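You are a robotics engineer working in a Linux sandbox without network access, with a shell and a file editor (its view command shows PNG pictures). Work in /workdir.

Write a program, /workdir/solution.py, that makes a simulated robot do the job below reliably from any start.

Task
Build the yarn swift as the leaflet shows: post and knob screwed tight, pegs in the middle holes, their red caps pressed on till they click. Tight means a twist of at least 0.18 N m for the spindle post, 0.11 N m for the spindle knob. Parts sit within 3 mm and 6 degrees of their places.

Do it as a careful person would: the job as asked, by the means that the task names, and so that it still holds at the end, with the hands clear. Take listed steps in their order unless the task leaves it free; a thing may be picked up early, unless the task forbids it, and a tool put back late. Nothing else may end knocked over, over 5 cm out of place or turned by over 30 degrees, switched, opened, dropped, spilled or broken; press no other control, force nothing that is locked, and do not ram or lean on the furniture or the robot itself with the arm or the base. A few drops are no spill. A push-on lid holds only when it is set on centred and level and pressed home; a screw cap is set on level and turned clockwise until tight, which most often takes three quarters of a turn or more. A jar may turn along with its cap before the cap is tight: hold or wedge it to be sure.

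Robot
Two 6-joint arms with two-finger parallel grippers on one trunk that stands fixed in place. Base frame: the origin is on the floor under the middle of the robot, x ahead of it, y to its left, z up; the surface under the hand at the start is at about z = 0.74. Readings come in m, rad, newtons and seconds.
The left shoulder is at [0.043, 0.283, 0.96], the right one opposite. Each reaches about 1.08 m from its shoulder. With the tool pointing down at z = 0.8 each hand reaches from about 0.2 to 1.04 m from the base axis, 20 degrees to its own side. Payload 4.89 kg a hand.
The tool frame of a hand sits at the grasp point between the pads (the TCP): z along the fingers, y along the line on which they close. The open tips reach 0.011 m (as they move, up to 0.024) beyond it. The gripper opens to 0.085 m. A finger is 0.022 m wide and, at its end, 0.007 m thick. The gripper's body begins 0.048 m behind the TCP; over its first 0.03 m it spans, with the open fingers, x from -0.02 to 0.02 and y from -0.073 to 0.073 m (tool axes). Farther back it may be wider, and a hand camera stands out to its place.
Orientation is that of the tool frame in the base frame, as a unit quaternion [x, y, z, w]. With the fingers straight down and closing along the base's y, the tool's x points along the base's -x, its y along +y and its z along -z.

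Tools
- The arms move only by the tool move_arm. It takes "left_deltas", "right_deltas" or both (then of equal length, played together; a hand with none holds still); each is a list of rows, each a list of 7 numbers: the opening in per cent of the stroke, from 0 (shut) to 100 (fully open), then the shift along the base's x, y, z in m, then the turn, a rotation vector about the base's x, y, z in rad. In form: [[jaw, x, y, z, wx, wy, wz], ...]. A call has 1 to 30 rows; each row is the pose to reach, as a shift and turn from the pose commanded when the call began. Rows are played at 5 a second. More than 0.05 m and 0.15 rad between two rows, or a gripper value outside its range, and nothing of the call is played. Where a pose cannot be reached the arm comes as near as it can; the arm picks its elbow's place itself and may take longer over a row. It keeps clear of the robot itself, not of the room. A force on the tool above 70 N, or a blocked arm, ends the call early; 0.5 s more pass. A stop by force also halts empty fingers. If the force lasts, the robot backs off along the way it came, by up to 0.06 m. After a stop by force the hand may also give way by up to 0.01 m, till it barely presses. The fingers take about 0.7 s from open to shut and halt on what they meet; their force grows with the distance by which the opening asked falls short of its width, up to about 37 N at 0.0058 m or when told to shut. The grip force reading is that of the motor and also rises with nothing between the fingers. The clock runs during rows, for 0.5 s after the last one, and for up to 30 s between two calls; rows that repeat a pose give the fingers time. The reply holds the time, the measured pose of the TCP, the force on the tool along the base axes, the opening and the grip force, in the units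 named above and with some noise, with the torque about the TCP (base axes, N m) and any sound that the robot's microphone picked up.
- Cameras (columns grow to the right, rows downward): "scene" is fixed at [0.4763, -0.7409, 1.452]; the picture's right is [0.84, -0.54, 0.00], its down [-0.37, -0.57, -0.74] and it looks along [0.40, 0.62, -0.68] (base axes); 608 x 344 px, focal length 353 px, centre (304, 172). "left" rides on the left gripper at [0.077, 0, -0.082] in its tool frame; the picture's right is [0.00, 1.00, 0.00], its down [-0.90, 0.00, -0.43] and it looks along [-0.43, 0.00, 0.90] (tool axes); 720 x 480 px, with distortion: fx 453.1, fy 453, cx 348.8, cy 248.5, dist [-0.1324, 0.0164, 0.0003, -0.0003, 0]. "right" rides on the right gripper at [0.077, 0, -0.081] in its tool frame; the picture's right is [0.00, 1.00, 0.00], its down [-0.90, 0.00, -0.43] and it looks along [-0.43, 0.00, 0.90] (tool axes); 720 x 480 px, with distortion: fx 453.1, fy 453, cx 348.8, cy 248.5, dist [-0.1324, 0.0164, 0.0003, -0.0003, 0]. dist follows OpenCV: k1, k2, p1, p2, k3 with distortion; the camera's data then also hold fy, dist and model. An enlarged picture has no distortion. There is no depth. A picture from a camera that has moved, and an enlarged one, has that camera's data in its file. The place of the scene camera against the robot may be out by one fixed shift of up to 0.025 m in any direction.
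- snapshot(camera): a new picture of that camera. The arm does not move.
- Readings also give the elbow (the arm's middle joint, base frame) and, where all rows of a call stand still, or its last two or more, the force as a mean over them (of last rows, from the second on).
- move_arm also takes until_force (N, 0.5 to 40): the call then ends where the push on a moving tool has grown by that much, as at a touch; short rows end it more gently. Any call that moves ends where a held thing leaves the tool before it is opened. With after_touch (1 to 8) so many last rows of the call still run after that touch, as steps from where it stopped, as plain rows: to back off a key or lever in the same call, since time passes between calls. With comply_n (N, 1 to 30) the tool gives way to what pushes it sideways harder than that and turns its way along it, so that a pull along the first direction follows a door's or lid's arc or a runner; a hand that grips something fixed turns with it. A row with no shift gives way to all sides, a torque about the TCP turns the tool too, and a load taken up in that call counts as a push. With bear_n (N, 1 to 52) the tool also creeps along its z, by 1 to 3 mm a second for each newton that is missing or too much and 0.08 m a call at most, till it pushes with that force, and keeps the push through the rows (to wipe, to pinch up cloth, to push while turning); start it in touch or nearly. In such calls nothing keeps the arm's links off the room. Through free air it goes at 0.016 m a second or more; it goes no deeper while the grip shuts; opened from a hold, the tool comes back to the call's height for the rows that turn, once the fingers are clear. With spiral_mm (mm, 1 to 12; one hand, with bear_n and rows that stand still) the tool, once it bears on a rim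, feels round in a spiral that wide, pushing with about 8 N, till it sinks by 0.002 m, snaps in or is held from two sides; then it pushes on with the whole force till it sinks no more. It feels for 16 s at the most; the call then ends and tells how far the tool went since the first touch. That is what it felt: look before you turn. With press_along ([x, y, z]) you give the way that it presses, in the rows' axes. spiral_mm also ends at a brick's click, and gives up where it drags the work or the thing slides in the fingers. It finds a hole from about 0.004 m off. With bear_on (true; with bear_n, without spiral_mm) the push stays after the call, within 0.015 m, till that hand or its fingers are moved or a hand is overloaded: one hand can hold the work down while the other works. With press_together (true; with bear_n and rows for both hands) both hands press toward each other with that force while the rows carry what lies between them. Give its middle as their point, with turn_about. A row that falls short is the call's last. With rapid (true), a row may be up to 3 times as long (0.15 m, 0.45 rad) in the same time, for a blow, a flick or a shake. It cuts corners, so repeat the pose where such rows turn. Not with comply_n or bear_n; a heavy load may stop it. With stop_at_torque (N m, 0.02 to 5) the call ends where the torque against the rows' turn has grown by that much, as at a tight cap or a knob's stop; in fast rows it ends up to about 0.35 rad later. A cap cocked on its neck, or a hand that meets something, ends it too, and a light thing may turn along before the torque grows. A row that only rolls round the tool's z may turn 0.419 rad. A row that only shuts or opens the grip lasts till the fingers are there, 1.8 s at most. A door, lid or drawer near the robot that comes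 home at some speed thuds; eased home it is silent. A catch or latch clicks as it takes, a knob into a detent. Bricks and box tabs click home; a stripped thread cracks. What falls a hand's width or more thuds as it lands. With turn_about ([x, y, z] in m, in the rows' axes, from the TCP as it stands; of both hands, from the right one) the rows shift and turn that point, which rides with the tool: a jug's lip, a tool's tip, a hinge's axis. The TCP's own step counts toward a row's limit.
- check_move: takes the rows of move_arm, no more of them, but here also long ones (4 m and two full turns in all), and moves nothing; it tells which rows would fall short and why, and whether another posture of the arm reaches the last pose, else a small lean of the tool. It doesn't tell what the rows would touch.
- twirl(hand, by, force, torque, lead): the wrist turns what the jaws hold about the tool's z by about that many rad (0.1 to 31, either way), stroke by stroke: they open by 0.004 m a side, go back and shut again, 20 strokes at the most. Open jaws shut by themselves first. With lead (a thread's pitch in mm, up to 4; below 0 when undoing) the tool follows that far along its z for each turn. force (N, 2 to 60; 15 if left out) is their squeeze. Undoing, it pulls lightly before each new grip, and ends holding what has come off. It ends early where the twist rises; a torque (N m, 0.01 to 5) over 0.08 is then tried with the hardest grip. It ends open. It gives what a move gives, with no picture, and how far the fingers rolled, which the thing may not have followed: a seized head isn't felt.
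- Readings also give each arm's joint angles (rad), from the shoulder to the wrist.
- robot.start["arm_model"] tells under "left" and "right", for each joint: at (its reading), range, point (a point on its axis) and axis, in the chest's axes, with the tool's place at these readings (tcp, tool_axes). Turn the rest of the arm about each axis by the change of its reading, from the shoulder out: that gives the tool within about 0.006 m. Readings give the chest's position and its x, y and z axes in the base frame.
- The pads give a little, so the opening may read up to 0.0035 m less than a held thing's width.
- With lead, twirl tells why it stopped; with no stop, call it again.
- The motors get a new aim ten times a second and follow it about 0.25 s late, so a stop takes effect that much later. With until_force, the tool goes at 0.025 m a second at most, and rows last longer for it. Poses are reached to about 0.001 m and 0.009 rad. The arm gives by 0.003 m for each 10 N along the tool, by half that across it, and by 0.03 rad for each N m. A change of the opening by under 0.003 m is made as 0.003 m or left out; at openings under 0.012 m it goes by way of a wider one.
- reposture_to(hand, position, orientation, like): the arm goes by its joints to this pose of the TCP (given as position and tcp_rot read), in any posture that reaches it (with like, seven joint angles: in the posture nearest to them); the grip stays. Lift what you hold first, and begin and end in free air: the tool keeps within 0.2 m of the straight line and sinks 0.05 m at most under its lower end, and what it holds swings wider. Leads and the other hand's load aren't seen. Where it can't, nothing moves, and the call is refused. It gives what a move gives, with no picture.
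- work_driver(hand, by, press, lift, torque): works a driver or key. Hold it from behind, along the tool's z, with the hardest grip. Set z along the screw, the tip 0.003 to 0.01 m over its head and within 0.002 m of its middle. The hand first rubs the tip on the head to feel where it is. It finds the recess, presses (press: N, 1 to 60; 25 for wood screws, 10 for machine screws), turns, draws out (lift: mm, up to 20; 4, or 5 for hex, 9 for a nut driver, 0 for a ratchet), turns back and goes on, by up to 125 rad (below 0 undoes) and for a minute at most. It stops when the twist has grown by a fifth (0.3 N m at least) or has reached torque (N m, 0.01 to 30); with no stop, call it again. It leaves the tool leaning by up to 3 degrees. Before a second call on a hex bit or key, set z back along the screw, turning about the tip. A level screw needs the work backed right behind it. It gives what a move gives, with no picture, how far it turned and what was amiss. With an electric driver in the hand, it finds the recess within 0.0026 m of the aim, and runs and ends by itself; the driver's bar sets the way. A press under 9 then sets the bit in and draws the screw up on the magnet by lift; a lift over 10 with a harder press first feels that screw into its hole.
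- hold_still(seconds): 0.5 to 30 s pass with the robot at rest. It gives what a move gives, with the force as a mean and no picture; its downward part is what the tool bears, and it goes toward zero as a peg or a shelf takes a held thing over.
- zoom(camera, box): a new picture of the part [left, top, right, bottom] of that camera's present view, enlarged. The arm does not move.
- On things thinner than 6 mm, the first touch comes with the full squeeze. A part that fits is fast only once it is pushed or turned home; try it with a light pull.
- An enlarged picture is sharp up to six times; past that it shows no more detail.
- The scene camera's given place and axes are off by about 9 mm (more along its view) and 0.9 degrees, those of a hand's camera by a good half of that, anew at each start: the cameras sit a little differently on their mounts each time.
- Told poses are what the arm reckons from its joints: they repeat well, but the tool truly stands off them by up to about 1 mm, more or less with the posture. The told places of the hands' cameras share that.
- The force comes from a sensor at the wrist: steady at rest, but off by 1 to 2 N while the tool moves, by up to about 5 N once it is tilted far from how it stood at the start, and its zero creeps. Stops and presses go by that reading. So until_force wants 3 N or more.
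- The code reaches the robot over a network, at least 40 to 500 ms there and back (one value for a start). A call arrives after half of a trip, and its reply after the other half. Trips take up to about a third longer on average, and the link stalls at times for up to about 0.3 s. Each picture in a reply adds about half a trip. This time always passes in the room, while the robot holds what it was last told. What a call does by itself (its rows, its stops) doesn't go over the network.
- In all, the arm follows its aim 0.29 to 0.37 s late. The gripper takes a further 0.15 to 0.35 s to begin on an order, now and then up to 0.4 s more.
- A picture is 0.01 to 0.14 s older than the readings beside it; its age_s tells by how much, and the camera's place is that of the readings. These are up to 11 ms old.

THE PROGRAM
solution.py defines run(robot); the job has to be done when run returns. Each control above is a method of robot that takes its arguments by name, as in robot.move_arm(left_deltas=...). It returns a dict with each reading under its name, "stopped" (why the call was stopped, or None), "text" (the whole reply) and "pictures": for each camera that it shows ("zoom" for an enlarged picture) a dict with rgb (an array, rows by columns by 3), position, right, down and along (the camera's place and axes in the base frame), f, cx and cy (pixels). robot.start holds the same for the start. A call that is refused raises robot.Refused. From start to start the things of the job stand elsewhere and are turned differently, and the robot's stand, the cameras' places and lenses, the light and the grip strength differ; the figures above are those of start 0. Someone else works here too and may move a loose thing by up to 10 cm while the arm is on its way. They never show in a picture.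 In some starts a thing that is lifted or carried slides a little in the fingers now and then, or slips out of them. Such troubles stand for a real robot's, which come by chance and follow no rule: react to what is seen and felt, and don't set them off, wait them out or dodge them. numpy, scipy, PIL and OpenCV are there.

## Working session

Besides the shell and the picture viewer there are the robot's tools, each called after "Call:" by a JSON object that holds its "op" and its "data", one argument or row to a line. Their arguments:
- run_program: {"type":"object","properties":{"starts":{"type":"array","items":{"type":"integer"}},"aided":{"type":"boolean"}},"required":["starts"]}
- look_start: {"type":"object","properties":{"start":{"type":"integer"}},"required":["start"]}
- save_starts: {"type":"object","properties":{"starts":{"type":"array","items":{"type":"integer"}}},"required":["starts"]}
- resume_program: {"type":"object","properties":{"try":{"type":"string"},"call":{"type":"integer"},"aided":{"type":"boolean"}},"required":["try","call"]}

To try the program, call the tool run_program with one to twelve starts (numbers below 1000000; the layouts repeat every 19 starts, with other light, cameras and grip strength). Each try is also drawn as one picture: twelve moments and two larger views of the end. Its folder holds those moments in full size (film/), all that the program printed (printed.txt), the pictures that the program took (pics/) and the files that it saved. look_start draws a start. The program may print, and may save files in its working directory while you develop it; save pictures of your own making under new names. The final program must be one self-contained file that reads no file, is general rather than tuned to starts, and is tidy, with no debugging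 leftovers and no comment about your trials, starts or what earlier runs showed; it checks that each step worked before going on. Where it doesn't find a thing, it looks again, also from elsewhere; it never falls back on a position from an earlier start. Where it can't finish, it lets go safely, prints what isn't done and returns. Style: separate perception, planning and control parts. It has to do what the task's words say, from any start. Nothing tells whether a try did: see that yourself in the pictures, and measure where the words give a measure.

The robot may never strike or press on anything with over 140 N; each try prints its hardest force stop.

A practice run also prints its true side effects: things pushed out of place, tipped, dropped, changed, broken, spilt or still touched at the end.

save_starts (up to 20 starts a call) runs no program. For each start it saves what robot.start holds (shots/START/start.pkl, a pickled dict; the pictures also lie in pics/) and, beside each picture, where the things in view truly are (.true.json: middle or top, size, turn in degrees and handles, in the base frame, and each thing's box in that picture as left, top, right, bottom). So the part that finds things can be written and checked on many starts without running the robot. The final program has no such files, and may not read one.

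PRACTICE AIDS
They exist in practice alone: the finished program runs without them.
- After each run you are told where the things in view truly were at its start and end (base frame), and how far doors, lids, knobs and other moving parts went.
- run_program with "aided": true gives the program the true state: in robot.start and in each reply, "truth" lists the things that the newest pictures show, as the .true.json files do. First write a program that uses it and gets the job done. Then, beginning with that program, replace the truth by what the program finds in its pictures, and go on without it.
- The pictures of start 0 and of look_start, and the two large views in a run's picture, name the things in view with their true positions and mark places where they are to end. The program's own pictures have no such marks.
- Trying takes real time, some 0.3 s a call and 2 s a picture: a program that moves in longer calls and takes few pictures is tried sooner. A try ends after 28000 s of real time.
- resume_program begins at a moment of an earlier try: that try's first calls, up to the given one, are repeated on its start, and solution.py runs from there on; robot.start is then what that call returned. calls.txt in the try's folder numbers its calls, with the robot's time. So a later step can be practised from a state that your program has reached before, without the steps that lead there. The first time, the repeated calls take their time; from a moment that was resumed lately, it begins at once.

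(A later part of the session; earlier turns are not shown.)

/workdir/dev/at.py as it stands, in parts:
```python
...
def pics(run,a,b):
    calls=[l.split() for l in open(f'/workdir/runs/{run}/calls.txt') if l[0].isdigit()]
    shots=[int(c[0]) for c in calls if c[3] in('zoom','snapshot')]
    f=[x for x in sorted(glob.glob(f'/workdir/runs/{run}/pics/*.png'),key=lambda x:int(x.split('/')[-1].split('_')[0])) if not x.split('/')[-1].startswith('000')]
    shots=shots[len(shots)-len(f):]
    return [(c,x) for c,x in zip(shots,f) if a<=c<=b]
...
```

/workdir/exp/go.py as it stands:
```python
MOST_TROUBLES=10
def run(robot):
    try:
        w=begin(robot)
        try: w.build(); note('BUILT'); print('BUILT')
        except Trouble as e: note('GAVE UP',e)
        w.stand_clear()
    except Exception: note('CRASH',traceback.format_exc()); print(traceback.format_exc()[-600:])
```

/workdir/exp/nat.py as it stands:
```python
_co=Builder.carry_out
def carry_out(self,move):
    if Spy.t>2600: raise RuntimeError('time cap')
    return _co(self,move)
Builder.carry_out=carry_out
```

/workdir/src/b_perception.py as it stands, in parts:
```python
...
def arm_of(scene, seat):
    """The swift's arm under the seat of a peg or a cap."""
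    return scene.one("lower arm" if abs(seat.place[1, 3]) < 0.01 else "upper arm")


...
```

```bash
cd /workdir && cat > exp/p57.py <<'E'
FORCE={}
PLAN={0:[('post',1,.6),('knob',1,.7),('cap',2,.8)],
1:[('washer',1,.8),('spacer',1,.7),('peg',2,.7)],
2:[('post',1,.8),('washer',2,.75),('cap',3,.6)],
5:[('spacer',1,.85),('knob',1,.85),('peg',1,.85)],
7:[('upper base',1,.7),('peg',3,.6),('cap',1,.85)],
8:[('post',1,.7),('lower arm',1,.7),('cap',4,.7)],
10:[('washer',1,.6),('upper arm',1,.7),('peg',4,.8)],
11:[('post',1,.85),('knob',1,.55)],
12:[('washer',2,.9),('peg',3,.85)],
13:[('spacer',1,.55),('cap',2,.9)],
17:[('post',1,.5),('washer',1,.9)],
18:[('knob',1,.9),('cap',3,.8)]}
E
cat dev/fake.py | head -40; ./build.sh exp/note.py exp/drops.py exp/force.py exp/p57.py exp/nat.py exp/go.py; rm -rf src_v12; cp -r src src_v12
```

```text
# smoke test with a fake robot: fake.py RUN CALL [exp files]; perception results are forced to "as expected"
exec(open('/workdir/dev/sv.py').read())
import traceback
run,call=sys.argv[1],int(sys.argv[2])
for f in sys.argv[3:]: exec(open(f).read())
class Fake:
    Refused=ZeroDivisionError
    def __init__(s,w):
        s.start=dict(_st); s.w=w; s.tool={k:h.aim.copy() for k,h in w.hands.items()}; s.width={k:.085 for k in s.tool}; s.heard=''
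    def reply(s):
        r=dict(stopped=None,heard=s.heard,text='',time_s=0); s.heard=''
        for k,t in s.tool.items():
            r.update({k+'_position':t[:3,3]+np.random.randn(3)*.0003,k+'_tcp_rot':Rotation.from_matrix(t[:3,:3]).as_quat(),k+'_contact_force':[0,0,0],k+'_wrist_torque':[0,0,0],k+'_width':s.width[k]})
        return r
    def move_arm(s,**k):
        for side in s.tool:
            if side+'_deltas' in k:
                rows=np.array(k[side+'_deltas']); assert len(rows)<=30
                s.tool[side]=changed(s.tool[side],rows[-1,1:]); s.width[side]=rows[-1,0]*.00085+.008
        return s.reply()
    def pic(s,side):
        p=dict(_st['pictures'][side]); f=s.tool[side]@_cam(side); p.update(position=f[:3,3],right=f[:3,0],down=f[:3,1],along=f[:3,2]); return p
    def snapshot(s,camera): return dict(pictures={camera:s.pic(camera)})
    def zoom(s,camera,box): return dict(pictures={'zoom':s.pic(camera)})
w=state(run,call); w.link.robot=Fake(w)
for h in w.hands.values(): h.read(w.link.robot.reply())
locate_part=lambda scene,views,part:part.frame
locate_load=lambda views,part,*a:part.frame
locate_seat=lambda scene,view,seat,load:scene.place_of(seat)
refit_swift=lambda *a:True
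m=w.planner.next_move(); w.carry_out(m); print('done',m.part.kind,m.part.state)
```

```bash
cd /workdir && grep -n 'STATE\|PICK peg\|PICK cap' runs/055_start19/log.txt | sed -n '1,60p' | awk '{print $1,$2,$3,$4}' | tail -24 | tr '\n' ';'; cat > /tmp/ok.py <<'E'
_sa=steady_arm
def steady_arm(scene,view,seat,goal,load):
    _sa(scene,view,seat,goal,load); return arm_of(scene,seat).frame
_dh=dip_of_hole
def dip_of_hole(*a):
    _dh(*a); return 0
E
python3 dev/fake.py 055_start19 547 /tmp/ok.py 2>&1 | tail -20
```

```text
197:418 PICK peg seat;218:450 STATE 912 ;219:450 PICK peg seat;238:478 STATE 949 ;239:478 PICK peg seat;266:515 STATE 996 ;267:515 PICK peg seat;288:547 STATE 1034 ;289:547 PICK cap seat;301:567 STATE 1088 ;302:567 PICK cap seat;314:586 STATE 1130 ;315:586 PICK cap seat;327:607 STATE 1170 ;328:607 PICK cap seat;340:625 STATE 1198 ;341:625 PICK cap seat;343:632 PICK cap seat;356:649 STATE 1237 ;357:649 PICK cap seat;359:654 PICK cap seat;372:671 STATE 1272 ;373:671 STATE 1272 ;385:693 STATE 1316 ;PICK cap seat left 0.0 0.4764398124390909 [0.69 0.06 0.74] [-0.33  0.81  1.44  0.    0.   -0.07]
 down None [-0.2   0.08  0.06]
 closed 24.0 [0 0 0]
  line up -0.04240420049950189 -0.14344791990190944
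  hole [-0.02 -1.09  1.06] 0.2653061224489796 98
 lowered [ 0.23 -0.35  4.41] [0 0 0] [0 0 0]
 START cap 0.35 r -0.021617498812381977
  DIP cap [0.78 0.63 2.91] 0.21782178217821782 101
 lowered [ 0.24 -0.07  2.2 ] [0 0 0] [0 0 0]
  DIP cap [1.03 0.83 3.99] 0.1792452830188679 106
done cap built
```

Call:
{"op": "run_program", "data": {
  "starts": [0,1,2,5,7,8,10,11,12,13,17,18],
  "aided": true
}}

```text
start 0: the program ran to its end; ended at 1831 s after 858 calls; force stops 0; side effects: none; picture: runs/058_start0/film.png
truly, at the start (base frame, m): 
truly, at the end (base frame, m): studded foot bar middle [0.688, -0.092, 0.756], turned -117.0 degrees; cross foot bar middle [0.688, -0.091, 0.751], turned 153.0 degrees; swift arm middle [0.689, -0.092, 0.824], turned -118.0 degrees; swift arm middle [0.689, -0.092, 0.824], turned -28.0 degrees; brass washer middle [0.689, -0.092, 0.834], turned -120.0 degrees; yarn peg middle [0.623, -0.215, 0.866], turned -88.0 degrees; yarn peg middle [0.566, -0.026, 0.867], turned -58.0 degrees; yarn peg middle [0.813, -0.158, 0.865], turned -73.0 degrees; yarn peg middle [0.755, 0.033, 0.866], turned -73.0 degrees; spindle post middle [0.688, -0.092, 0.804], turned -34.0 degrees; spindle knob middle [0.688, -0.092, 0.849], turned -26.0 degrees; peg cap middle [0.566, -0.026, 0.919], turned -71.0 degrees; peg cap middle [0.814, -0.158, 0.917], turned -103.0 degrees; peg cap middle [0.623, -0.215, 0.918], turned -123.0 degrees; peg cap middle [0.755, 0.033, 0.918], turned 94.0 degrees
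Looking again: the post could not be gripped
Looking again: the post left the left hand
Looking again: the knob left the left hand
Looking again: the cap left the left hand
BUILT

start 1: the program ran to its end; ended at 1929 s after 895 calls; force stops 0; side effects: none; picture: runs/058_start1/film.png
truly, at the start (base frame, m): 
truly, at the end (base frame, m): studded foot bar middle [0.732, -0.102, 0.756], turned -122.0 degrees; cross foot bar middle [0.732, -0.102, 0.751], turned 149.0 degrees; swift arm middle [0.733, -0.103, 0.824], turned -121.0 degrees; swift arm middle [0.732, -0.103, 0.824], turned -31.0 degrees; brass washer middle [0.732, -0.102, 0.834], turned -121.0 degrees; yarn peg middle [0.805, 0.017, 0.866], turned -157.0 degrees; yarn peg middle [0.659, -0.223, 0.866], turned -76.0 degrees; yarn peg middle [0.853, -0.174, 0.865], turned -75.0 degrees; yarn peg middle [0.612, -0.032, 0.867], turned -61.0 degrees; spindle post middle [0.732, -0.102, 0.804], turned -165.0 degrees; spindle knob middle [0.732, -0.102, 0.849], turned -28.0 degrees; peg cap middle [0.659, -0.223, 0.919], turned -80.0 degrees; peg cap middle [0.612, -0.031, 0.92], turned -77.0 degrees; peg cap middle [0.854, -0.174, 0.918], turned -115.0 degrees; peg cap middle [1.069, -0.137, 0.751], turned 121.0 degrees
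Looking again: the post left the left hand
Looking again: the washer left the left hand
Looking again: the spacer left the left hand
Looking again: the peg left the right hand
Looking again: the cap left the right hand
Looking again: the cap lies another way
Looking again: there is no way to take the cap
Looking again: there is no way to take the cap
Looking again: there is no way to take the cap

start 2: the program ran to its end; ended at 2219 s after 978 calls; force stops 0; side effects: none; picture: runs/058_start2/film.png
truly, at the start (base frame, m): 
truly, at the end (base frame, m): studded foot bar middle [0.707, -0.141, 0.756], turned 61.0 degrees; cross foot bar middle [0.707, -0.141, 0.751], turned 151.0 degrees; swift arm middle [0.707, -0.14, 0.824], turned 60.0 degrees; swift arm middle [0.707, -0.14, 0.824], turned -31.0 degrees; brass washer middle [0.707, -0.141, 0.834], turned -93.0 degrees; yarn peg middle [0.636, -0.262, 0.866], turned -75.0 degrees; yarn peg middle [0.827, -0.213, 0.867], turned -77.0 degrees; yarn peg middle [0.778, -0.02, 0.866], turned -60.0 degrees; spindle post middle [0.707, -0.141, 0.804], turned 142.0 degrees; spindle knob middle [0.707, -0.141, 0.849], turned -8.0 degrees; peg cap middle [0.67, -0.192, 0.843], turned -81.0 degrees; peg cap middle [0.636, -0.262, 0.919], turned 143.0 degrees; peg cap middle [0.827, -0.213, 0.92], turned -24.0 degrees; peg cap middle [0.778, -0.019, 0.919], turned 165.0 degrees
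Looking again: the upper base lies another way
Looking again: the lower base left the right hand
Looking again: the post left the left hand
Looking again: the washer left the left hand
Looking again: the washer could not be gripped
Looking again: the washer could not be gripped
Looking again: the washer could not be gripped
Looking again: the washer could not be gripped
Looking again: the cap left the right hand
Looking again: the cap left the right hand
Looking again: a cap is missing

start 5: the program ran to its end; ended at 1585 s after 831 calls; force stops 0; side effects: none; picture: runs/058_start5/film.png
truly, at the start (base frame, m): 
truly, at the end (base frame, m): studded foot bar middle [0.73, -0.1, 0.756], turned 64.0 degrees; cross foot bar middle [0.73, -0.099, 0.751], turned -26.0 degrees; swift arm middle [0.73, -0.1, 0.824], turned 62.0 degrees; swift arm middle [0.73, -0.1, 0.824], turned -28.0 degrees; brass washer middle [0.73, -0.1, 0.834], turned -118.0 degrees; yarn peg middle [0.665, -0.224, 0.866], turned -86.0 degrees; yarn peg middle [0.607, -0.034, 0.867], turned -73.0 degrees; yarn peg middle [0.854, -0.165, 0.866], turned -89.0 degrees; yarn peg middle [0.795, 0.025, 0.866], turned -73.0 degrees; spindle post middle [0.73, -0.1, 0.804], turned 158.0 degrees; spindle knob middle [0.73, -0.1, 0.849], turned -121.0 degrees; peg cap middle [0.607, -0.034, 0.919], turned 18.0 degrees; peg cap middle [0.855, -0.166, 0.917], turned 4.0 degrees; peg cap middle [0.665, -0.224, 0.918], turned -173.0 degrees; peg cap middle [0.795, 0.025, 0.918], turned -172.0 degrees
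Looking again: the spacer left the left hand
Looking again: the knob left the left hand
Looking again: the knob lies another way
Looking again: the peg left the right hand
BUILT

start 7: the program ran to its end; ended at 2257 s after 845 calls; force stops 0; side effects: none; picture: runs/058_start7/film.png
truly, at the start (base frame, m): 
truly, at the end (base frame, m): studded foot bar middle [0.683, -0.034, 0.756], turned 59.0 degrees; cross foot bar middle [0.683, -0.034, 0.751], turned 149.0 degrees; swift arm middle [0.683, -0.033, 0.824], turned 57.0 degrees; swift arm middle [0.683, -0.033, 0.824], turned -33.0 degrees; brass washer middle [0.683, -0.034, 0.834], turned -122.0 degrees; yarn peg middle [0.607, -0.151, 0.866], turned -78.0 degrees; yarn peg middle [0.639, -0.025, 0.84], turned -134.0 degrees; yarn peg middle [0.8, -0.11, 0.867], turned -78.0 degrees; yarn peg middle [0.566, 0.044, 0.865], turned -48.0 degrees; spindle post middle [0.683, -0.034, 0.804], turned -27.0 degrees; spindle knob middle [0.683, -0.034, 0.849], turned 62.0 degrees; peg cap middle [0.768, -0.196, 0.75], turned -65.0 degrees; peg cap middle [0.833, -0.224, 0.75], turned 127.0 degrees; peg cap middle [1.041, -0.204, 0.75], turned -70.0 degrees
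Looking again: the upper base left the right hand
Looking again: the cap left the right hand
Looking again: the cap lies another way
Looking again: the lower base left the left hand
Looking again: the peg left the right hand
Looking again: a peg is missing
Looking again: a peg is missing
Looking again: a peg is missing

start 8: the program ran to its end; ended at 1955 s after 874 calls; force stops 0; side effects: none; picture: runs/058_start8/film.png
truly, at the start (base frame, m): 
truly, at the end (base frame, m): studded foot bar middle [0.732, -0.102, 0.756], turned -122.0 degrees; cross foot bar middle [0.732, -0.102, 0.751], turned -31.0 degrees; swift arm middle [0.733, -0.102, 0.824], turned -122.0 degrees; swift arm middle [0.733, -0.102, 0.824], turned -33.0 degrees; brass washer middle [0.733, -0.102, 0.834], turned -125.0 degrees; yarn peg middle [0.659, -0.221, 0.866], turned -77.0 degrees; yarn peg middle [0.616, -0.025, 0.867], turned -63.0 degrees; yarn peg middle [0.85, -0.179, 0.866], turned -79.0 degrees; yarn peg middle [0.807, 0.017, 0.866], turned -62.0 degrees; spindle post middle [0.732, -0.102, 0.804], turned -122.0 degrees; spindle knob middle [0.732, -0.102, 0.849], turned -103.0 degrees; peg cap middle [0.616, -0.026, 0.919], turned -108.0 degrees; peg cap middle [0.659, -0.221, 0.918], turned -57.0 degrees; peg cap middle [0.807, 0.017, 0.918], turned 172.0 degrees; peg cap middle [0.85, -0.179, 0.917], turned 59.0 degrees
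Looking again: the post left the left hand
Looking again: the lower arm left the left hand
Looking again: the cap left the right hand
Looking again: the cap lies another way
Looking again: the cap lies another way
BUILT

start 10: the program ran to its end; ended at 1738 s after 897 calls; force stops 0; side effects: none; picture: runs/058_start10/film.png
truly, at the start (base frame, m): 
truly, at the end (base frame, m): studded foot bar middle [0.728, -0.104, 0.756], turned 62.0 degrees; cross foot bar middle [0.728, -0.104, 0.751], turned -27.0 degrees; swift arm middle [0.729, -0.105, 0.824], turned -117.0 degrees; swift arm middle [0.728, -0.104, 0.824], turned -26.0 degrees; brass washer middle [0.729, -0.104, 0.834], turned -117.0 degrees; yarn peg middle [0.665, -0.23, 0.866], turned -87.0 degrees; yarn peg middle [0.603, -0.042, 0.865], turned -56.0 degrees; yarn peg middle [0.854, -0.167, 0.867], turned -71.0 degrees; yarn peg middle [0.792, 0.02, 0.866], turned -176.0 degrees; spindle post middle [0.728, -0.104, 0.804], turned 155.0 degrees; spindle knob middle [0.728, -0.104, 0.849], turned 163.0 degrees; peg cap middle [0.665, -0.23, 0.918], turned -129.0 degrees; peg cap middle [0.792, 0.02, 0.918], turned -103.0 degrees; peg cap middle [0.854, -0.167, 0.919], turned -129.0 degrees; peg cap middle [0.602, -0.042, 0.917], turned 78.0 degrees
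Looking again: the washer left the left hand
Looking again: the upper arm left the right hand
Looking again: the peg left the right hand
BUILT

start 11: the program ran to its end; ended at 1721 s after 824 calls; force stops 0; side effects: none; picture: runs/058_start11/film.png
truly, at the start (base frame, m): 
truly, at the end (base frame, m): studded foot bar middle [0.734, -0.101, 0.756], turned 61.0 degrees; cross foot bar middle [0.734, -0.101, 0.751], turned 152.0 degrees; swift arm middle [0.734, -0.102, 0.824], turned 61.0 degrees; swift arm middle [0.734, -0.101, 0.824], turned -29.0 degrees; brass washer middle [0.734, -0.101, 0.834], turned -121.0 degrees; yarn peg middle [0.667, -0.225, 0.866], turned -74.0 degrees; yarn peg middle [0.613, -0.033, 0.867], turned -60.0 degrees; yarn peg middle [0.856, -0.171, 0.865], turned -89.0 degrees; yarn peg middle [0.802, 0.022, 0.866], turned -74.0 degrees; spindle post middle [0.734, -0.101, 0.804], turned 163.0 degrees; spindle knob middle [0.734, -0.101, 0.849], turned -124.0 degrees; peg cap middle [0.667, -0.225, 0.918], turned 19.0 degrees; peg cap middle [0.802, 0.022, 0.918], turned -59.0 degrees; peg cap middle [0.857, -0.171, 0.917], turned -27.0 degrees; peg cap middle [0.613, -0.033, 0.919], turned -66.0 degrees
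Looking again: the post left the left hand
Looking again: the knob left the left hand
Looking again: the cap is not where it was
BUILT

start 12: the program ran to its end; ended at 1312 s after 530 calls; force stops 0; side effects: none; picture: runs/058_start12/film.png
truly, at the start (base frame, m): 
truly, at the end (base frame, m): studded foot bar middle [0.689, 0.064, 0.756], turned 46.0 degrees; cross foot bar middle [0.689, 0.064, 0.751], turned 137.0 degrees; swift arm middle [0.689, 0.065, 0.824], turned -133.0 degrees; swift arm middle [0.689, 0.065, 0.824], turned -44.0 degrees; brass washer middle [0.759, 0.133, 0.834], turned -112.0 degrees; yarn peg middle [0.755, -0.235, 0.793], turned -90.0 degrees; yarn peg middle [0.805, -0.235, 0.793], turned -90.0 degrees; yarn peg middle [0.855, -0.235, 0.793], turned -90.0 degrees; yarn peg middle [0.905, -0.235, 0.793], turned -90.0 degrees; spindle post middle [0.689, 0.064, 0.804], turned 157.0 degrees; spindle knob middle [0.97, 0.282, 0.752], turned 64.0 degrees; peg cap middle [0.776, 0.193, 0.75], turned 17.0 degrees; peg cap middle [0.773, -0.179, 0.75], turned -12.0 degrees; peg cap middle [0.892, -0.272, 0.75], turned 178.0 degrees; peg cap middle [0.691, -0.151, 0.75], turned -29.0 degrees
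Looking again: the washer left the left hand
Looking again: a washer is missing
Looking again: a washer is missing
Looking again: a washer is missing

start 13: the program ran to its end; ended at 915 s after 348 calls; force stops 0; side effects: none; picture: runs/058_start13/film.png
truly, at the start (base frame, m): 
truly, at the end (base frame, m): 
Looking again: the spacer left the left hand
Looking again: the cap left the right hand
Looking again: there is no way to take the spacer
Looking again: there is no way to take the spacer
Looking again: there is no way to take the spacer

start 17: the program ran to its end; ended at 1871 s after 878 calls; force stops 0; side effects: none; picture: runs/058_start17/film.png
truly, at the start (base frame, m): 
truly, at the end (base frame, m): studded foot bar middle [0.78, -0.039, 0.756], turned 66.0 degrees; cross foot bar middle [0.78, -0.039, 0.751], turned 157.0 degrees; swift arm middle [0.781, -0.039, 0.824], turned -114.0 degrees; swift arm middle [0.781, -0.039, 0.824], turned -24.0 degrees; brass washer middle [0.78, -0.039, 0.834], turned -114.0 degrees; yarn peg middle [0.725, -0.167, 0.866], turned -83.0 degrees; yarn peg middle [0.653, 0.019, 0.867], turned -69.0 degrees; yarn peg middle [0.909, -0.096, 0.865], turned -68.0 degrees; yarn peg middle [0.837, 0.09, 0.866], turned -67.0 degrees; spindle post middle [0.78, -0.039, 0.804], turned -120.0 degrees; spindle knob middle [0.78, -0.039, 0.849], turned -141.0 degrees; peg cap middle [0.837, 0.09, 0.918], turned 115.0 degrees; peg cap middle [0.654, 0.018, 0.919], turned -96.0 degrees; peg cap middle [0.91, -0.096, 0.917], turned 23.0 degrees; peg cap middle [0.725, -0.167, 0.918], turned -163.0 degrees
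Looking again: the post left the left hand
Looking again: the washer left the left hand
Looking again: the washer could not be gripped
Looking again: the cap is not where it was
BUILT

start 18: the program ran to its end; ended at 1843 s after 889 calls; force stops 0; side effects: none; picture: runs/058_start18/film.png
truly, at the start (base frame, m): 
truly, at the end (base frame, m): studded foot bar middle [0.732, -0.081, 0.756], turned 61.0 degrees; cross foot bar middle [0.732, -0.081, 0.751], turned 152.0 degrees; swift arm middle [0.732, -0.081, 0.824], turned 61.0 degrees; swift arm middle [0.733, -0.081, 0.824], turned -30.0 degrees; brass washer middle [0.733, -0.081, 0.834], turned -122.0 degrees; yarn peg middle [0.664, -0.203, 0.866], turned -89.0 degrees; yarn peg middle [0.612, -0.009, 0.866], turned -61.0 degrees; yarn peg middle [0.854, -0.152, 0.866], turned -75.0 degrees; yarn peg middle [0.801, 0.042, 0.866], turned -59.0 degrees; spindle post middle [0.732, -0.081, 0.804], turned -106.0 degrees; spindle knob middle [0.732, -0.081, 0.849], turned -121.0 degrees; peg cap middle [0.612, -0.009, 0.918], turned 47.0 degrees; peg cap middle [0.854, -0.151, 0.918], turned -132.0 degrees; peg cap middle [0.801, 0.042, 0.918], turned -88.0 degrees; peg cap middle [0.664, -0.203, 0.918], turned -98.0 degrees
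Looking again: the spacer left the left hand
Looking again: the spacer could not be gripped
Looking again: the lower arm left the left hand
Looking again: the knob left the left hand
Looking again: the knob lies another way
Looking again: the cap left the left hand
BUILT
```

```bash
cd /workdir
python3 - <<'E'
import glob,numpy as np
rows={}
for f in sorted(glob.glob('/workdir/runs/058_start*/log.txt')):
    L=[l.replace('[',' ').replace(']',' ').split() for l in open(f)]
    n=0
    for w in L:
        if len(w)<2: continue
        if w[1]=='START': n=0; r=float(w[5])
        if w[1]=='hole': rows.setdefault('steady',[]).append((float(w[5]),np.hypot(float(w[2]),float(w[3]))))
        if w[1]=='DIP':
            rows.setdefault((w[2],n),[]).append((float(w[5]),float(w[6]))); n+=1
            if abs(float(w[5]))>1.1: print(f[14:26],' '.join(w),'r',r)
        if w[1]=='AGAIN': print(f[14:26],w)
for k,v in rows.items():
    v=np.array(v); print(k,len(v),np.round(np.sort(v[:,0]),1),'\n   ',np.round(np.percentile(v[:,1],[0,5,50,95,100]),2))
E
grep -h -B8 'TROUBLE the cap is not where' runs/058_start1[17]/log.txt | cut -c1-150
```

```text
058_start7/l 652 DIP peg 0.39 0.4 1.46 1.0 109 r 0.164
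058_start7/l ['652', 'AGAIN']
steady 74 [1. 1. 1. 1. 1. 1. 1. 1. 1. 1. 1. 1. 1. 1. 1. 1. 1. 1. 1. 1. 1. 1. 1. 1.
 1. 1. 1. 1. 1. 1. 1. 1. 1. 1. 1. 1. 1. 1. 1. 1. 1. 1. 1. 1. 1. 1. 1. 1.
 1. 1. 1. 1. 1. 1. 1. 1. 1. 1. 1. 1. 1. 1. 1. 1. 1. 1. 1. 1. 1. 1. 1. 1.
 1. 1.] 
    [0.04 0.06 0.31 0.79 1.14]
('peg', 0) 40 [-0.8 -0.7 -0.7 -0.6 -0.6 -0.5 -0.4 -0.4 -0.4 -0.4 -0.3 -0.3 -0.3 -0.3
 -0.2 -0.2 -0.2 -0.2 -0.2 -0.1 -0.1 -0.1 -0.1 -0.  -0.  -0.   0.   0.1
  0.1  0.2  0.2  0.2  0.3  0.4  0.4  0.4  0.5  0.5  0.6  1.5] 
    [0.95 0.99 1.   1.   1.  ]
('peg', 1) 39 [-0.9 -0.6 -0.6 -0.6 -0.6 -0.6 -0.6 -0.5 -0.4 -0.4 -0.4 -0.3 -0.3 -0.3
 -0.3 -0.3 -0.3 -0.2 -0.2 -0.2 -0.2 -0.2 -0.2 -0.2 -0.1 -0.1 -0.1 -0.
  0.   0.   0.   0.   0.1  0.1  0.1  0.2  0.2  0.4  0.4] 
    [0.99 1.   1.   1.   1.  ]
('cap', 0) 34 [-0.4 -0.4 -0.4 -0.4 -0.4 -0.3 -0.3 -0.2 -0.2 -0.2 -0.2 -0.2 -0.1 -0.1
 -0.1 -0.   0.   0.   0.   0.   0.1  0.1  0.1  0.1  0.1  0.1  0.1  0.1
  0.2  0.2  0.2  0.3  0.3  0.5] 
    [0.98 0.99 1.   1.   1.  ]
('cap', 1) 34 [-0.6 -0.5 -0.4 -0.3 -0.3 -0.2 -0.2 -0.2 -0.2 -0.1 -0.1 -0.1 -0.1 -0.1
 -0.1 -0.1 -0.  -0.  -0.   0.   0.   0.   0.   0.1  0.1  0.1  0.1  0.1
  0.2  0.2  0.3  0.3  0.3  0.3] 
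    [0.96 0.98 1.   1.   1.  ]
639  lowered [-0.09  0.32  2.48] [0.9 0.3 0.2] [-0.03  0.12 -0.03]
640 in hand cap [ 0.02  0.17 -0.   -0.   -0.   -0.  ] 0.977 44
641   DIP cap [ 0.03  0.04 -0.15] 1.0 82
644 inspect cap [1.35 0.12 0.  ] 0.965 85
644 STATE 1352
644 PICK cap seat right 0.3 2.118 [ 0.92 -0.22  0.74] [ 0.04  1.24  0.55 -0.07  0.13 -2.06]
647 inspect cap [3. 2. 0.] 0.0 82
647   or [-1.  0.  0.] 0.0 99
647 TROUBLE the cap is not where it was
--
749  closed 23.0 [1.9 2.5 0.8]
751 in hand cap [ 0.48 -0.53 -0.   -0.   -0.    0.37] 0.98 51
754 in hand cap [-0.12  0.06 -0.   -0.    0.    0.45] 1.0 50
756  lowered [ 0.27  0.06 -0.26] [2.9 0.6 1.1] [-0.12  0.33  0.07]
758 STATE 1622
758 PICK cap seat left 0.0 0.564 [0.71 0.12 0.74] [-0.25  0.79  1.48  0.    0.    0.02]
762 inspect cap [-2.  -2.5  0. ] 0.0 85
762   or [-1. -0.  0.] 0.0 73
762 TROUBLE the cap is not where it was
```

```bash
cd /workdir && cat dev/chk.py | head -30; python3 dev/chk.py 058; for s in 1 13; do echo == $s; grep -n 'INJECT\|TROUBLE\|found?\|STATE' runs/058_start$s/log.txt | tail -22 | cut -c1-140; done
```

```text
import sys,glob,numpy as np
for d in sorted(glob.glob(f'/workdir/runs/{sys.argv[1]}_*')):
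    L=[l.replace('[',' ').replace(']',' ').split() for l in open(d+'/log.txt')]; tw=[];cur=[];k=None;dips=[];sn=0;th=[];F=0;sp=[]
    for w in L:
        if len(w)<2: continue
        if w[1]=='PICK': k=w[2]
        if w[1]=='tighten': cur.append(float(w[3]))
        elif cur and w[1] not in('HEARD',): tw.append(f'{k}:{sorted(cur)[-2] if len(cur)>1 else 0:.2f}/{max(cur):.2f}'); cur=[]
        if w[1]=='START': dips.append(f'{float(w[5]):.1f}')
        if w[1]=='SPIRAL': sp.append(k)
        if w[1]=='HEARD':
            t=' '.join(w[3:]).split("'heard")[0]; sn+=t.count('snap'); th+=[f'{w[0]}:{t.strip()}']*('snap' not in t)
        if w[1]=='press': F=max([F]+[float(x) for x in w[3::2]])
    print(d.split('_')[-1],' '.join(tw),'| dips',' '.join(dips),'| snaps',sn,f'F{F:.0f}',th,'spiral',sp)
start0 post:0.29/0.39 knob:0.18/0.18 | dips 0.4 0.5 0.4 0.5 0.7 0.5 0.1 0.5 | snaps 4 F17 ['399:thud'] spiral ['upper', 'spacer', 'upper']
start1 post:0.27/0.27 knob:0.16/0.17 | dips 0.7 0.1 0.2 0.4 0.2 0.7 0.2 | snaps 0 F0 ['252:thud', '303:thud', '792:thud'] spiral ['washer', 'knob']
start10 post:0.25/0.26 knob:0.16/0.17 | dips 0.5 0.5 0.1 -0.1 0.6 0.0 0.4 0.6 | snaps 4 F17 ['234:thud', '601:thud'] spiral ['upper', 'lower']
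start11 post:0.26/0.35 knob:0.16/0.17 | dips 0.3 0.1 0.3 0.6 0.5 0.6 0.4 0.2 | snaps 4 F18 ['341:thud'] spiral []
start12 post:0.26/0.32 | dips  | snaps 0 F0 [] spiral ['upper']
start13 post:0.00/0.36 | dips  | snaps 0 F0 [] spiral []
start17 post:0.27/0.29 knob:0.16/0.17 | dips 0.1 0.6 0.3 0.6 0.2 0.3 0.1 0.1 | snaps 4 F27 [] spiral ['upper', 'lower']
start18 post:0.28/0.31 knob:0.16/0.20 | dips 0.1 0.7 0.5 0.2 0.8 0.3 1.0 -0.0 | snaps 4 F16 ['245:thud', '695:thud'] spiral ['washer', 'upper']
start2 post:0.27/0.28 knob:0.16/0.16 | dips 0.3 0.2 0.6 0.2 0.1 0.5 0.1 | snaps 0 F0 ['357:thud'] spiral ['upper', 'spacer', 'lower', 'upper']
start5 post:0.27/0.30 knob:0.17/0.19 | dips 0.1 0.4 0.1 0.2 0.4 -0.2 0.3 0.6 | snaps 4 F18 [] spiral []
start7 post:0.28/0.31 knob:0.16/0.19 | dips 0.7 0.6 0.2 0.3 | snaps 0 F0 ['586:thud'] spiral ['upper']
start8 post:0.28/0.33 knob:0.16/0.19 | dips 0.1 0.5 0.5 0.2 0.3 0.1 -0.1 0.2 | snaps 4 F19 ['678:thud'] spiral ['upper']
== 1
437:709 STATE 1528
456:733 STATE 1581
475:758 STATE 1624
496:784 STATE 1666
505:792 TROUBLE the cap left the right hand
506:792 STATE 1682
517:812  found? cap [ 1.07 -0.14  0.74] [0. 0. 1.] 0.662 130
519:812 STATE 1719
526:824 STATE 1758
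530:829 TROUBLE the cap lies another way
531:829 STATE 1774
538:838 STATE 1797
539:838 TROUBLE there is no way to take the cap
540:838 STATE 1797
552:858 STATE 1836
553:858 TROUBLE there is no way to take the cap
554:858 STATE 1836
566:876 STATE 1877
567:876 TROUBLE there is no way to take the cap
568:876 STATE 1877
580:894 STATE 1917
581:894 TROUBLE there is no way to take the cap
== 13
93:215 STATE 492
104:233 STATE 536
110:240 INJECT spacer 0.55
111:242 TROUBLE the spacer left the left hand
112:242 STATE 560
130:263  found? spacer [0.79 0.02 0.76] [-1. -0.  0.] 0.459 185
132:263 STATE 602
138:270 INJECT cap 0.9
139:272 TROUBLE the cap left the right hand
140:272 STATE 650
156:293  found? cap [0.63 0.11 0.74] [0. 0. 1.] 0.817 93
158:293 STATE 692
159:293 TROUBLE there is no way to take the spacer
160:293 STATE 692
177:311 STATE 755
178:311 TROUBLE there is no way to take the spacer
179:311 STATE 755
196:329 STATE 818
197:329 TROUBLE there is no way to take the spacer
198:329 STATE 818
215:347 STATE 881
216:347 TROUBLE there is no way to take the spacer
```

```bash
cd /workdir && sed -n '110,132p' runs/058_start13/log.txt | cut -c1-160; sed -n '519,531p' runs/058_start1/log.txt | cut -c1-160; cat dev/at.py; python3 dev/at.py 058_start13:242:263 0.6
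```

```text
240 INJECT spacer 0.55
242 TROUBLE the spacer left the left hand
242 STATE 560
263 swift False [-0.15  0.98  0.  ] 0.003 0.682 1614
263   check washer [0.64 0.14 0.  ] 0.723 224
263   check lower arm [ 0.23 -0.06  0.  ] 0.794 1039
263   check upper arm [-0.3  -0.16  0.  ] 0.716 885
263   check washer [-0.17  0.22  0.  ] 0.814 285
263   check knob [ 0.07 -0.17  0.  ] 0.813 241
263   check peg [0.3  0.04 0.  ] 0.835 381
263   check peg [0.41 0.11 0.  ] 0.746 382
263   check peg [ 0.18 -0.11  0.  ] 0.848 323
263   check peg [-0.15  0.04  0.  ] 0.813 315
263   check cap [0.07 0.04 0.  ] 0.861 209
263   check cap [0.09 0.04 0.  ] 0.888 196
263   check cap [0.06 0.03 0.  ] 0.899 189
263   check cap [-0.88 -0.87  0.  ] 0.907 75
263  small spacer 0.306
263   other pose spacer 0.0 174 0.459 185 [0.79 0.02 0.76] [-1. -0.  0.]
263   other pose spacer 0.459 185 0.0 160 [0.79 0.02 0.76] [-0.96  0.    0.29]
263  found? spacer [0.79 0.02 0.76] [-1. -0.  0.] 0.459 185
263 survey lost []
263 STATE 602
812 STATE 1719
812 PICK lower arm seat left 2.22 2.411 [ 0.73 -0.1   0.81] [-0.29  1.04  0.77  0.    0.   -1.28]
817 inspect lower arm [-1.32 -0.61  0.  ] 0.918 146
819  down None [ 0.21 -0.61 -0.13]
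820  dragged None [-0.5 -0.3  0.1]
824 swift False [-1.21 -0.85  0.  ] -0.008 0.697 195
824 swift True [0.12 0.89 0.  ] -0.008 0.524 891
824 STATE 1758
824 PICK cap by right 1.44 3.522 [ 1.07 -0.14  0.74] [ 0.08  1.5   0.33  0.67  0.29 -0.35]
829 inspect cap [0.83 1.74 0.  ] 0.593 91
829   or [-0.61  0.   -0.79] 0.837 104
829 TROUBLE the cap lies another way
829 STATE 1774
# at.py RUN FROM TO [scale]: pictures taken between two calls -> /tmp/a.png
import sys,glob; sys.path[:0]=['/workdir']
from tools import *
def pics(run,a,b):
    calls=[l.split() for l in open(f'/workdir/runs/{run}/calls.txt') if l[0].isdigit()]
    shots=[int(c[0]) for c in calls if c[3] in('zoom','snapshot')]
    f=[x for x in sorted(glob.glob(f'/workdir/runs/{run}/pics/*.png'),key=lambda x:int(x.split('/')[-1].split('_')[0])) if not x.split('/')[-1].startswith('000')]
    shots=shots[len(shots)-len(f):]
    return [(c,x) for c,x in zip(shots,f) if a<=c<=b]
if __name__=='__main__':
    out=[]
    for spec in sys.argv[1].split(','):
        run,a,b=spec.split(':'); out+=pics(run,int(a),int(b))
    print([c for c,x in out]); sc=float(sys.argv[2]) if len(sys.argv)>2 else .5
    montage([x for c,x in out],min(len(out),int(2/sc)),'/tmp/a.png',sc)
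[247, 249, 251, 253, 257, 259, 261, 263]
```

View /tmp/a.png

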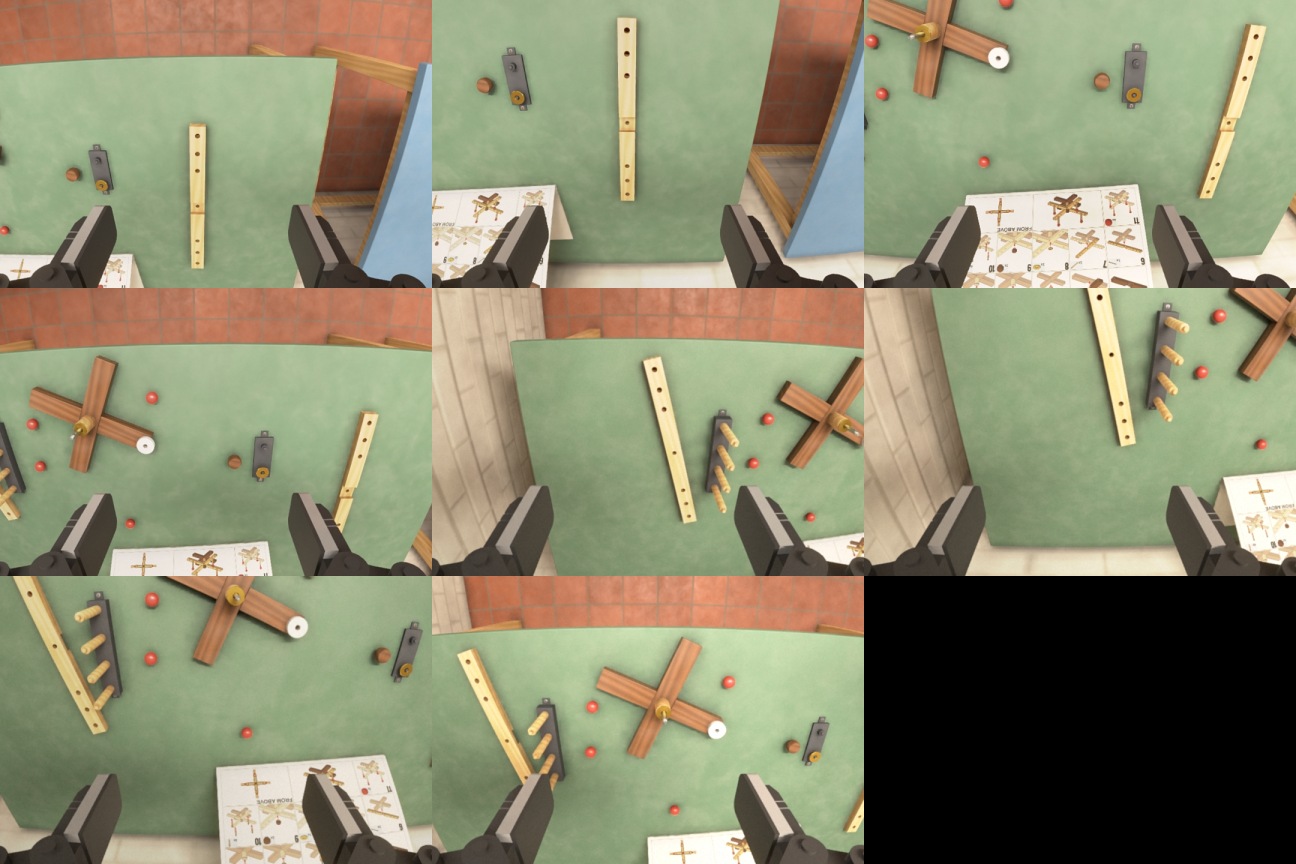

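```bash
cd /workdir && for s in 1 2 7 12; do echo == $s; grep 'TROUBLE\|STATE\|INJECT' runs/058_start$s/log.txt | tail -16 | tr '\n' ';' | cut -c1-700; echo; done; python3 - <<'E'
import sys; sys.path[:0]=['/workdir','/workdir/dev']
from at import pics
from tools import *
out=[]
for s in (1,2,7,12):
    p=[x for c,x in pics(f'058_start{s}',0,2000) if 'zoom' not in x]
    print(s,[x.split('/')[-1] for x in p[-20:]])
E
```

```text
== 1
792 STATE 1682;812 STATE 1719;824 STATE 1758;829 TROUBLE the cap lies another way;829 STATE 1774;838 STATE 1797;838 TROUBLE there is no way to take the cap;838 STATE 1797;858 STATE 1836;858 TROUBLE there is no way to take the cap;858 STATE 1836;876 STATE 1877;876 TROUBLE there is no way to take the cap;876 STATE 1877;894 STATE 1917;894 TROUBLE there is no way to take the cap;

== 2
732 STATE 1574;760 STATE 1633;784 STATE 1678;790 TROUBLE the cap left the right hand;790 STATE 1695;811 STATE 1735;818 INJECT cap 0.6;820 TROUBLE the cap left the right hand;820 STATE 1769;862 STATE 1873;888 STATE 1940;937 STATE 2056;937 TROUBLE a cap is missing;937 STATE 2056;977 STATE 2183;977 TROUBLE a cap is missing;

== 7
584 INJECT peg 0.6;587 TROUBLE the peg left the right hand;587 STATE 1409;630 STATE 1534;675 STATE 1637;724 STATE 1778;724 TROUBLE a peg is missing;724 STATE 1778;764 STATE 1926;764 TROUBLE a peg is missing;764 STATE 1926;804 STATE 2074;804 TROUBLE a peg is missing;804 STATE 2074;844 STATE 2221;844 TROUBLE a peg is missing;

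== 12
304 STATE 654;313 INJECT washer 0.9;316 TROUBLE the washer left the left hand;316 STATE 685;358 STATE 779;409 STATE 922;409 TROUBLE a washer is missing;409 STATE 922;449 STATE 1040;449 TROUBLE a washer is missing;449 STATE 1040;489 STATE 1158;489 TROUBLE a washer is missing;489 STATE 1158;529 STATE 1278;529 TROUBLE a washer is missing;

1 ['914_right.png', '916_right.png', '918_right.png', '920_right.png', '923_left.png', '925_left.png', '927_left.png', '929_left.png', '932_right.png', '934_right.png', '936_right.png', '939_right.png', '942_left.png', '944_left.png', '946_left.png', '948_left.png', '951_right.png', '953_right.png', '955_right.png', '957_right.png']
2 ['999_right.png', '1001_right.png', '1004_left.png', '1006_left.png', '1008_left.png', '1010_left.png', '1013_right.png', '1015_right.png', '1017_right.png', '1019_right.png', '1022_left.png', '1024_left.png', '1026_left.png', '1029_left.png', '1031_left.png', '1034_right.png', '1036_right.png', '1038_right.png', '1040_right.png', '1042_right.png']
7 ['867_right.png', '869_right.png', '872_left.png', '874_left.png', '876_left.png', '878_left.png', '881_right.png', '883_right.png', '885_right.png', '887_right.png', '891_left.png', '893_left.png', '895_left.png', '897_left.png', '899_left.png', '902_right.png', '904_right.png', '906_right.png', '908_right.png', '910_right.png']
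12 ['541_right.png', '543_right.png', '547_left.png', '549_left.png', '551_left.png', '553_left.png', '556_right.png', '558_right.png', '560_right.png', '562_right.png', '565_left.png', '567_left.png', '569_left.png', '571_left.png', '574_left.png', '577_right.png', '579_right.png', '581_right.png', '583_right.png', '585_right.png']
```

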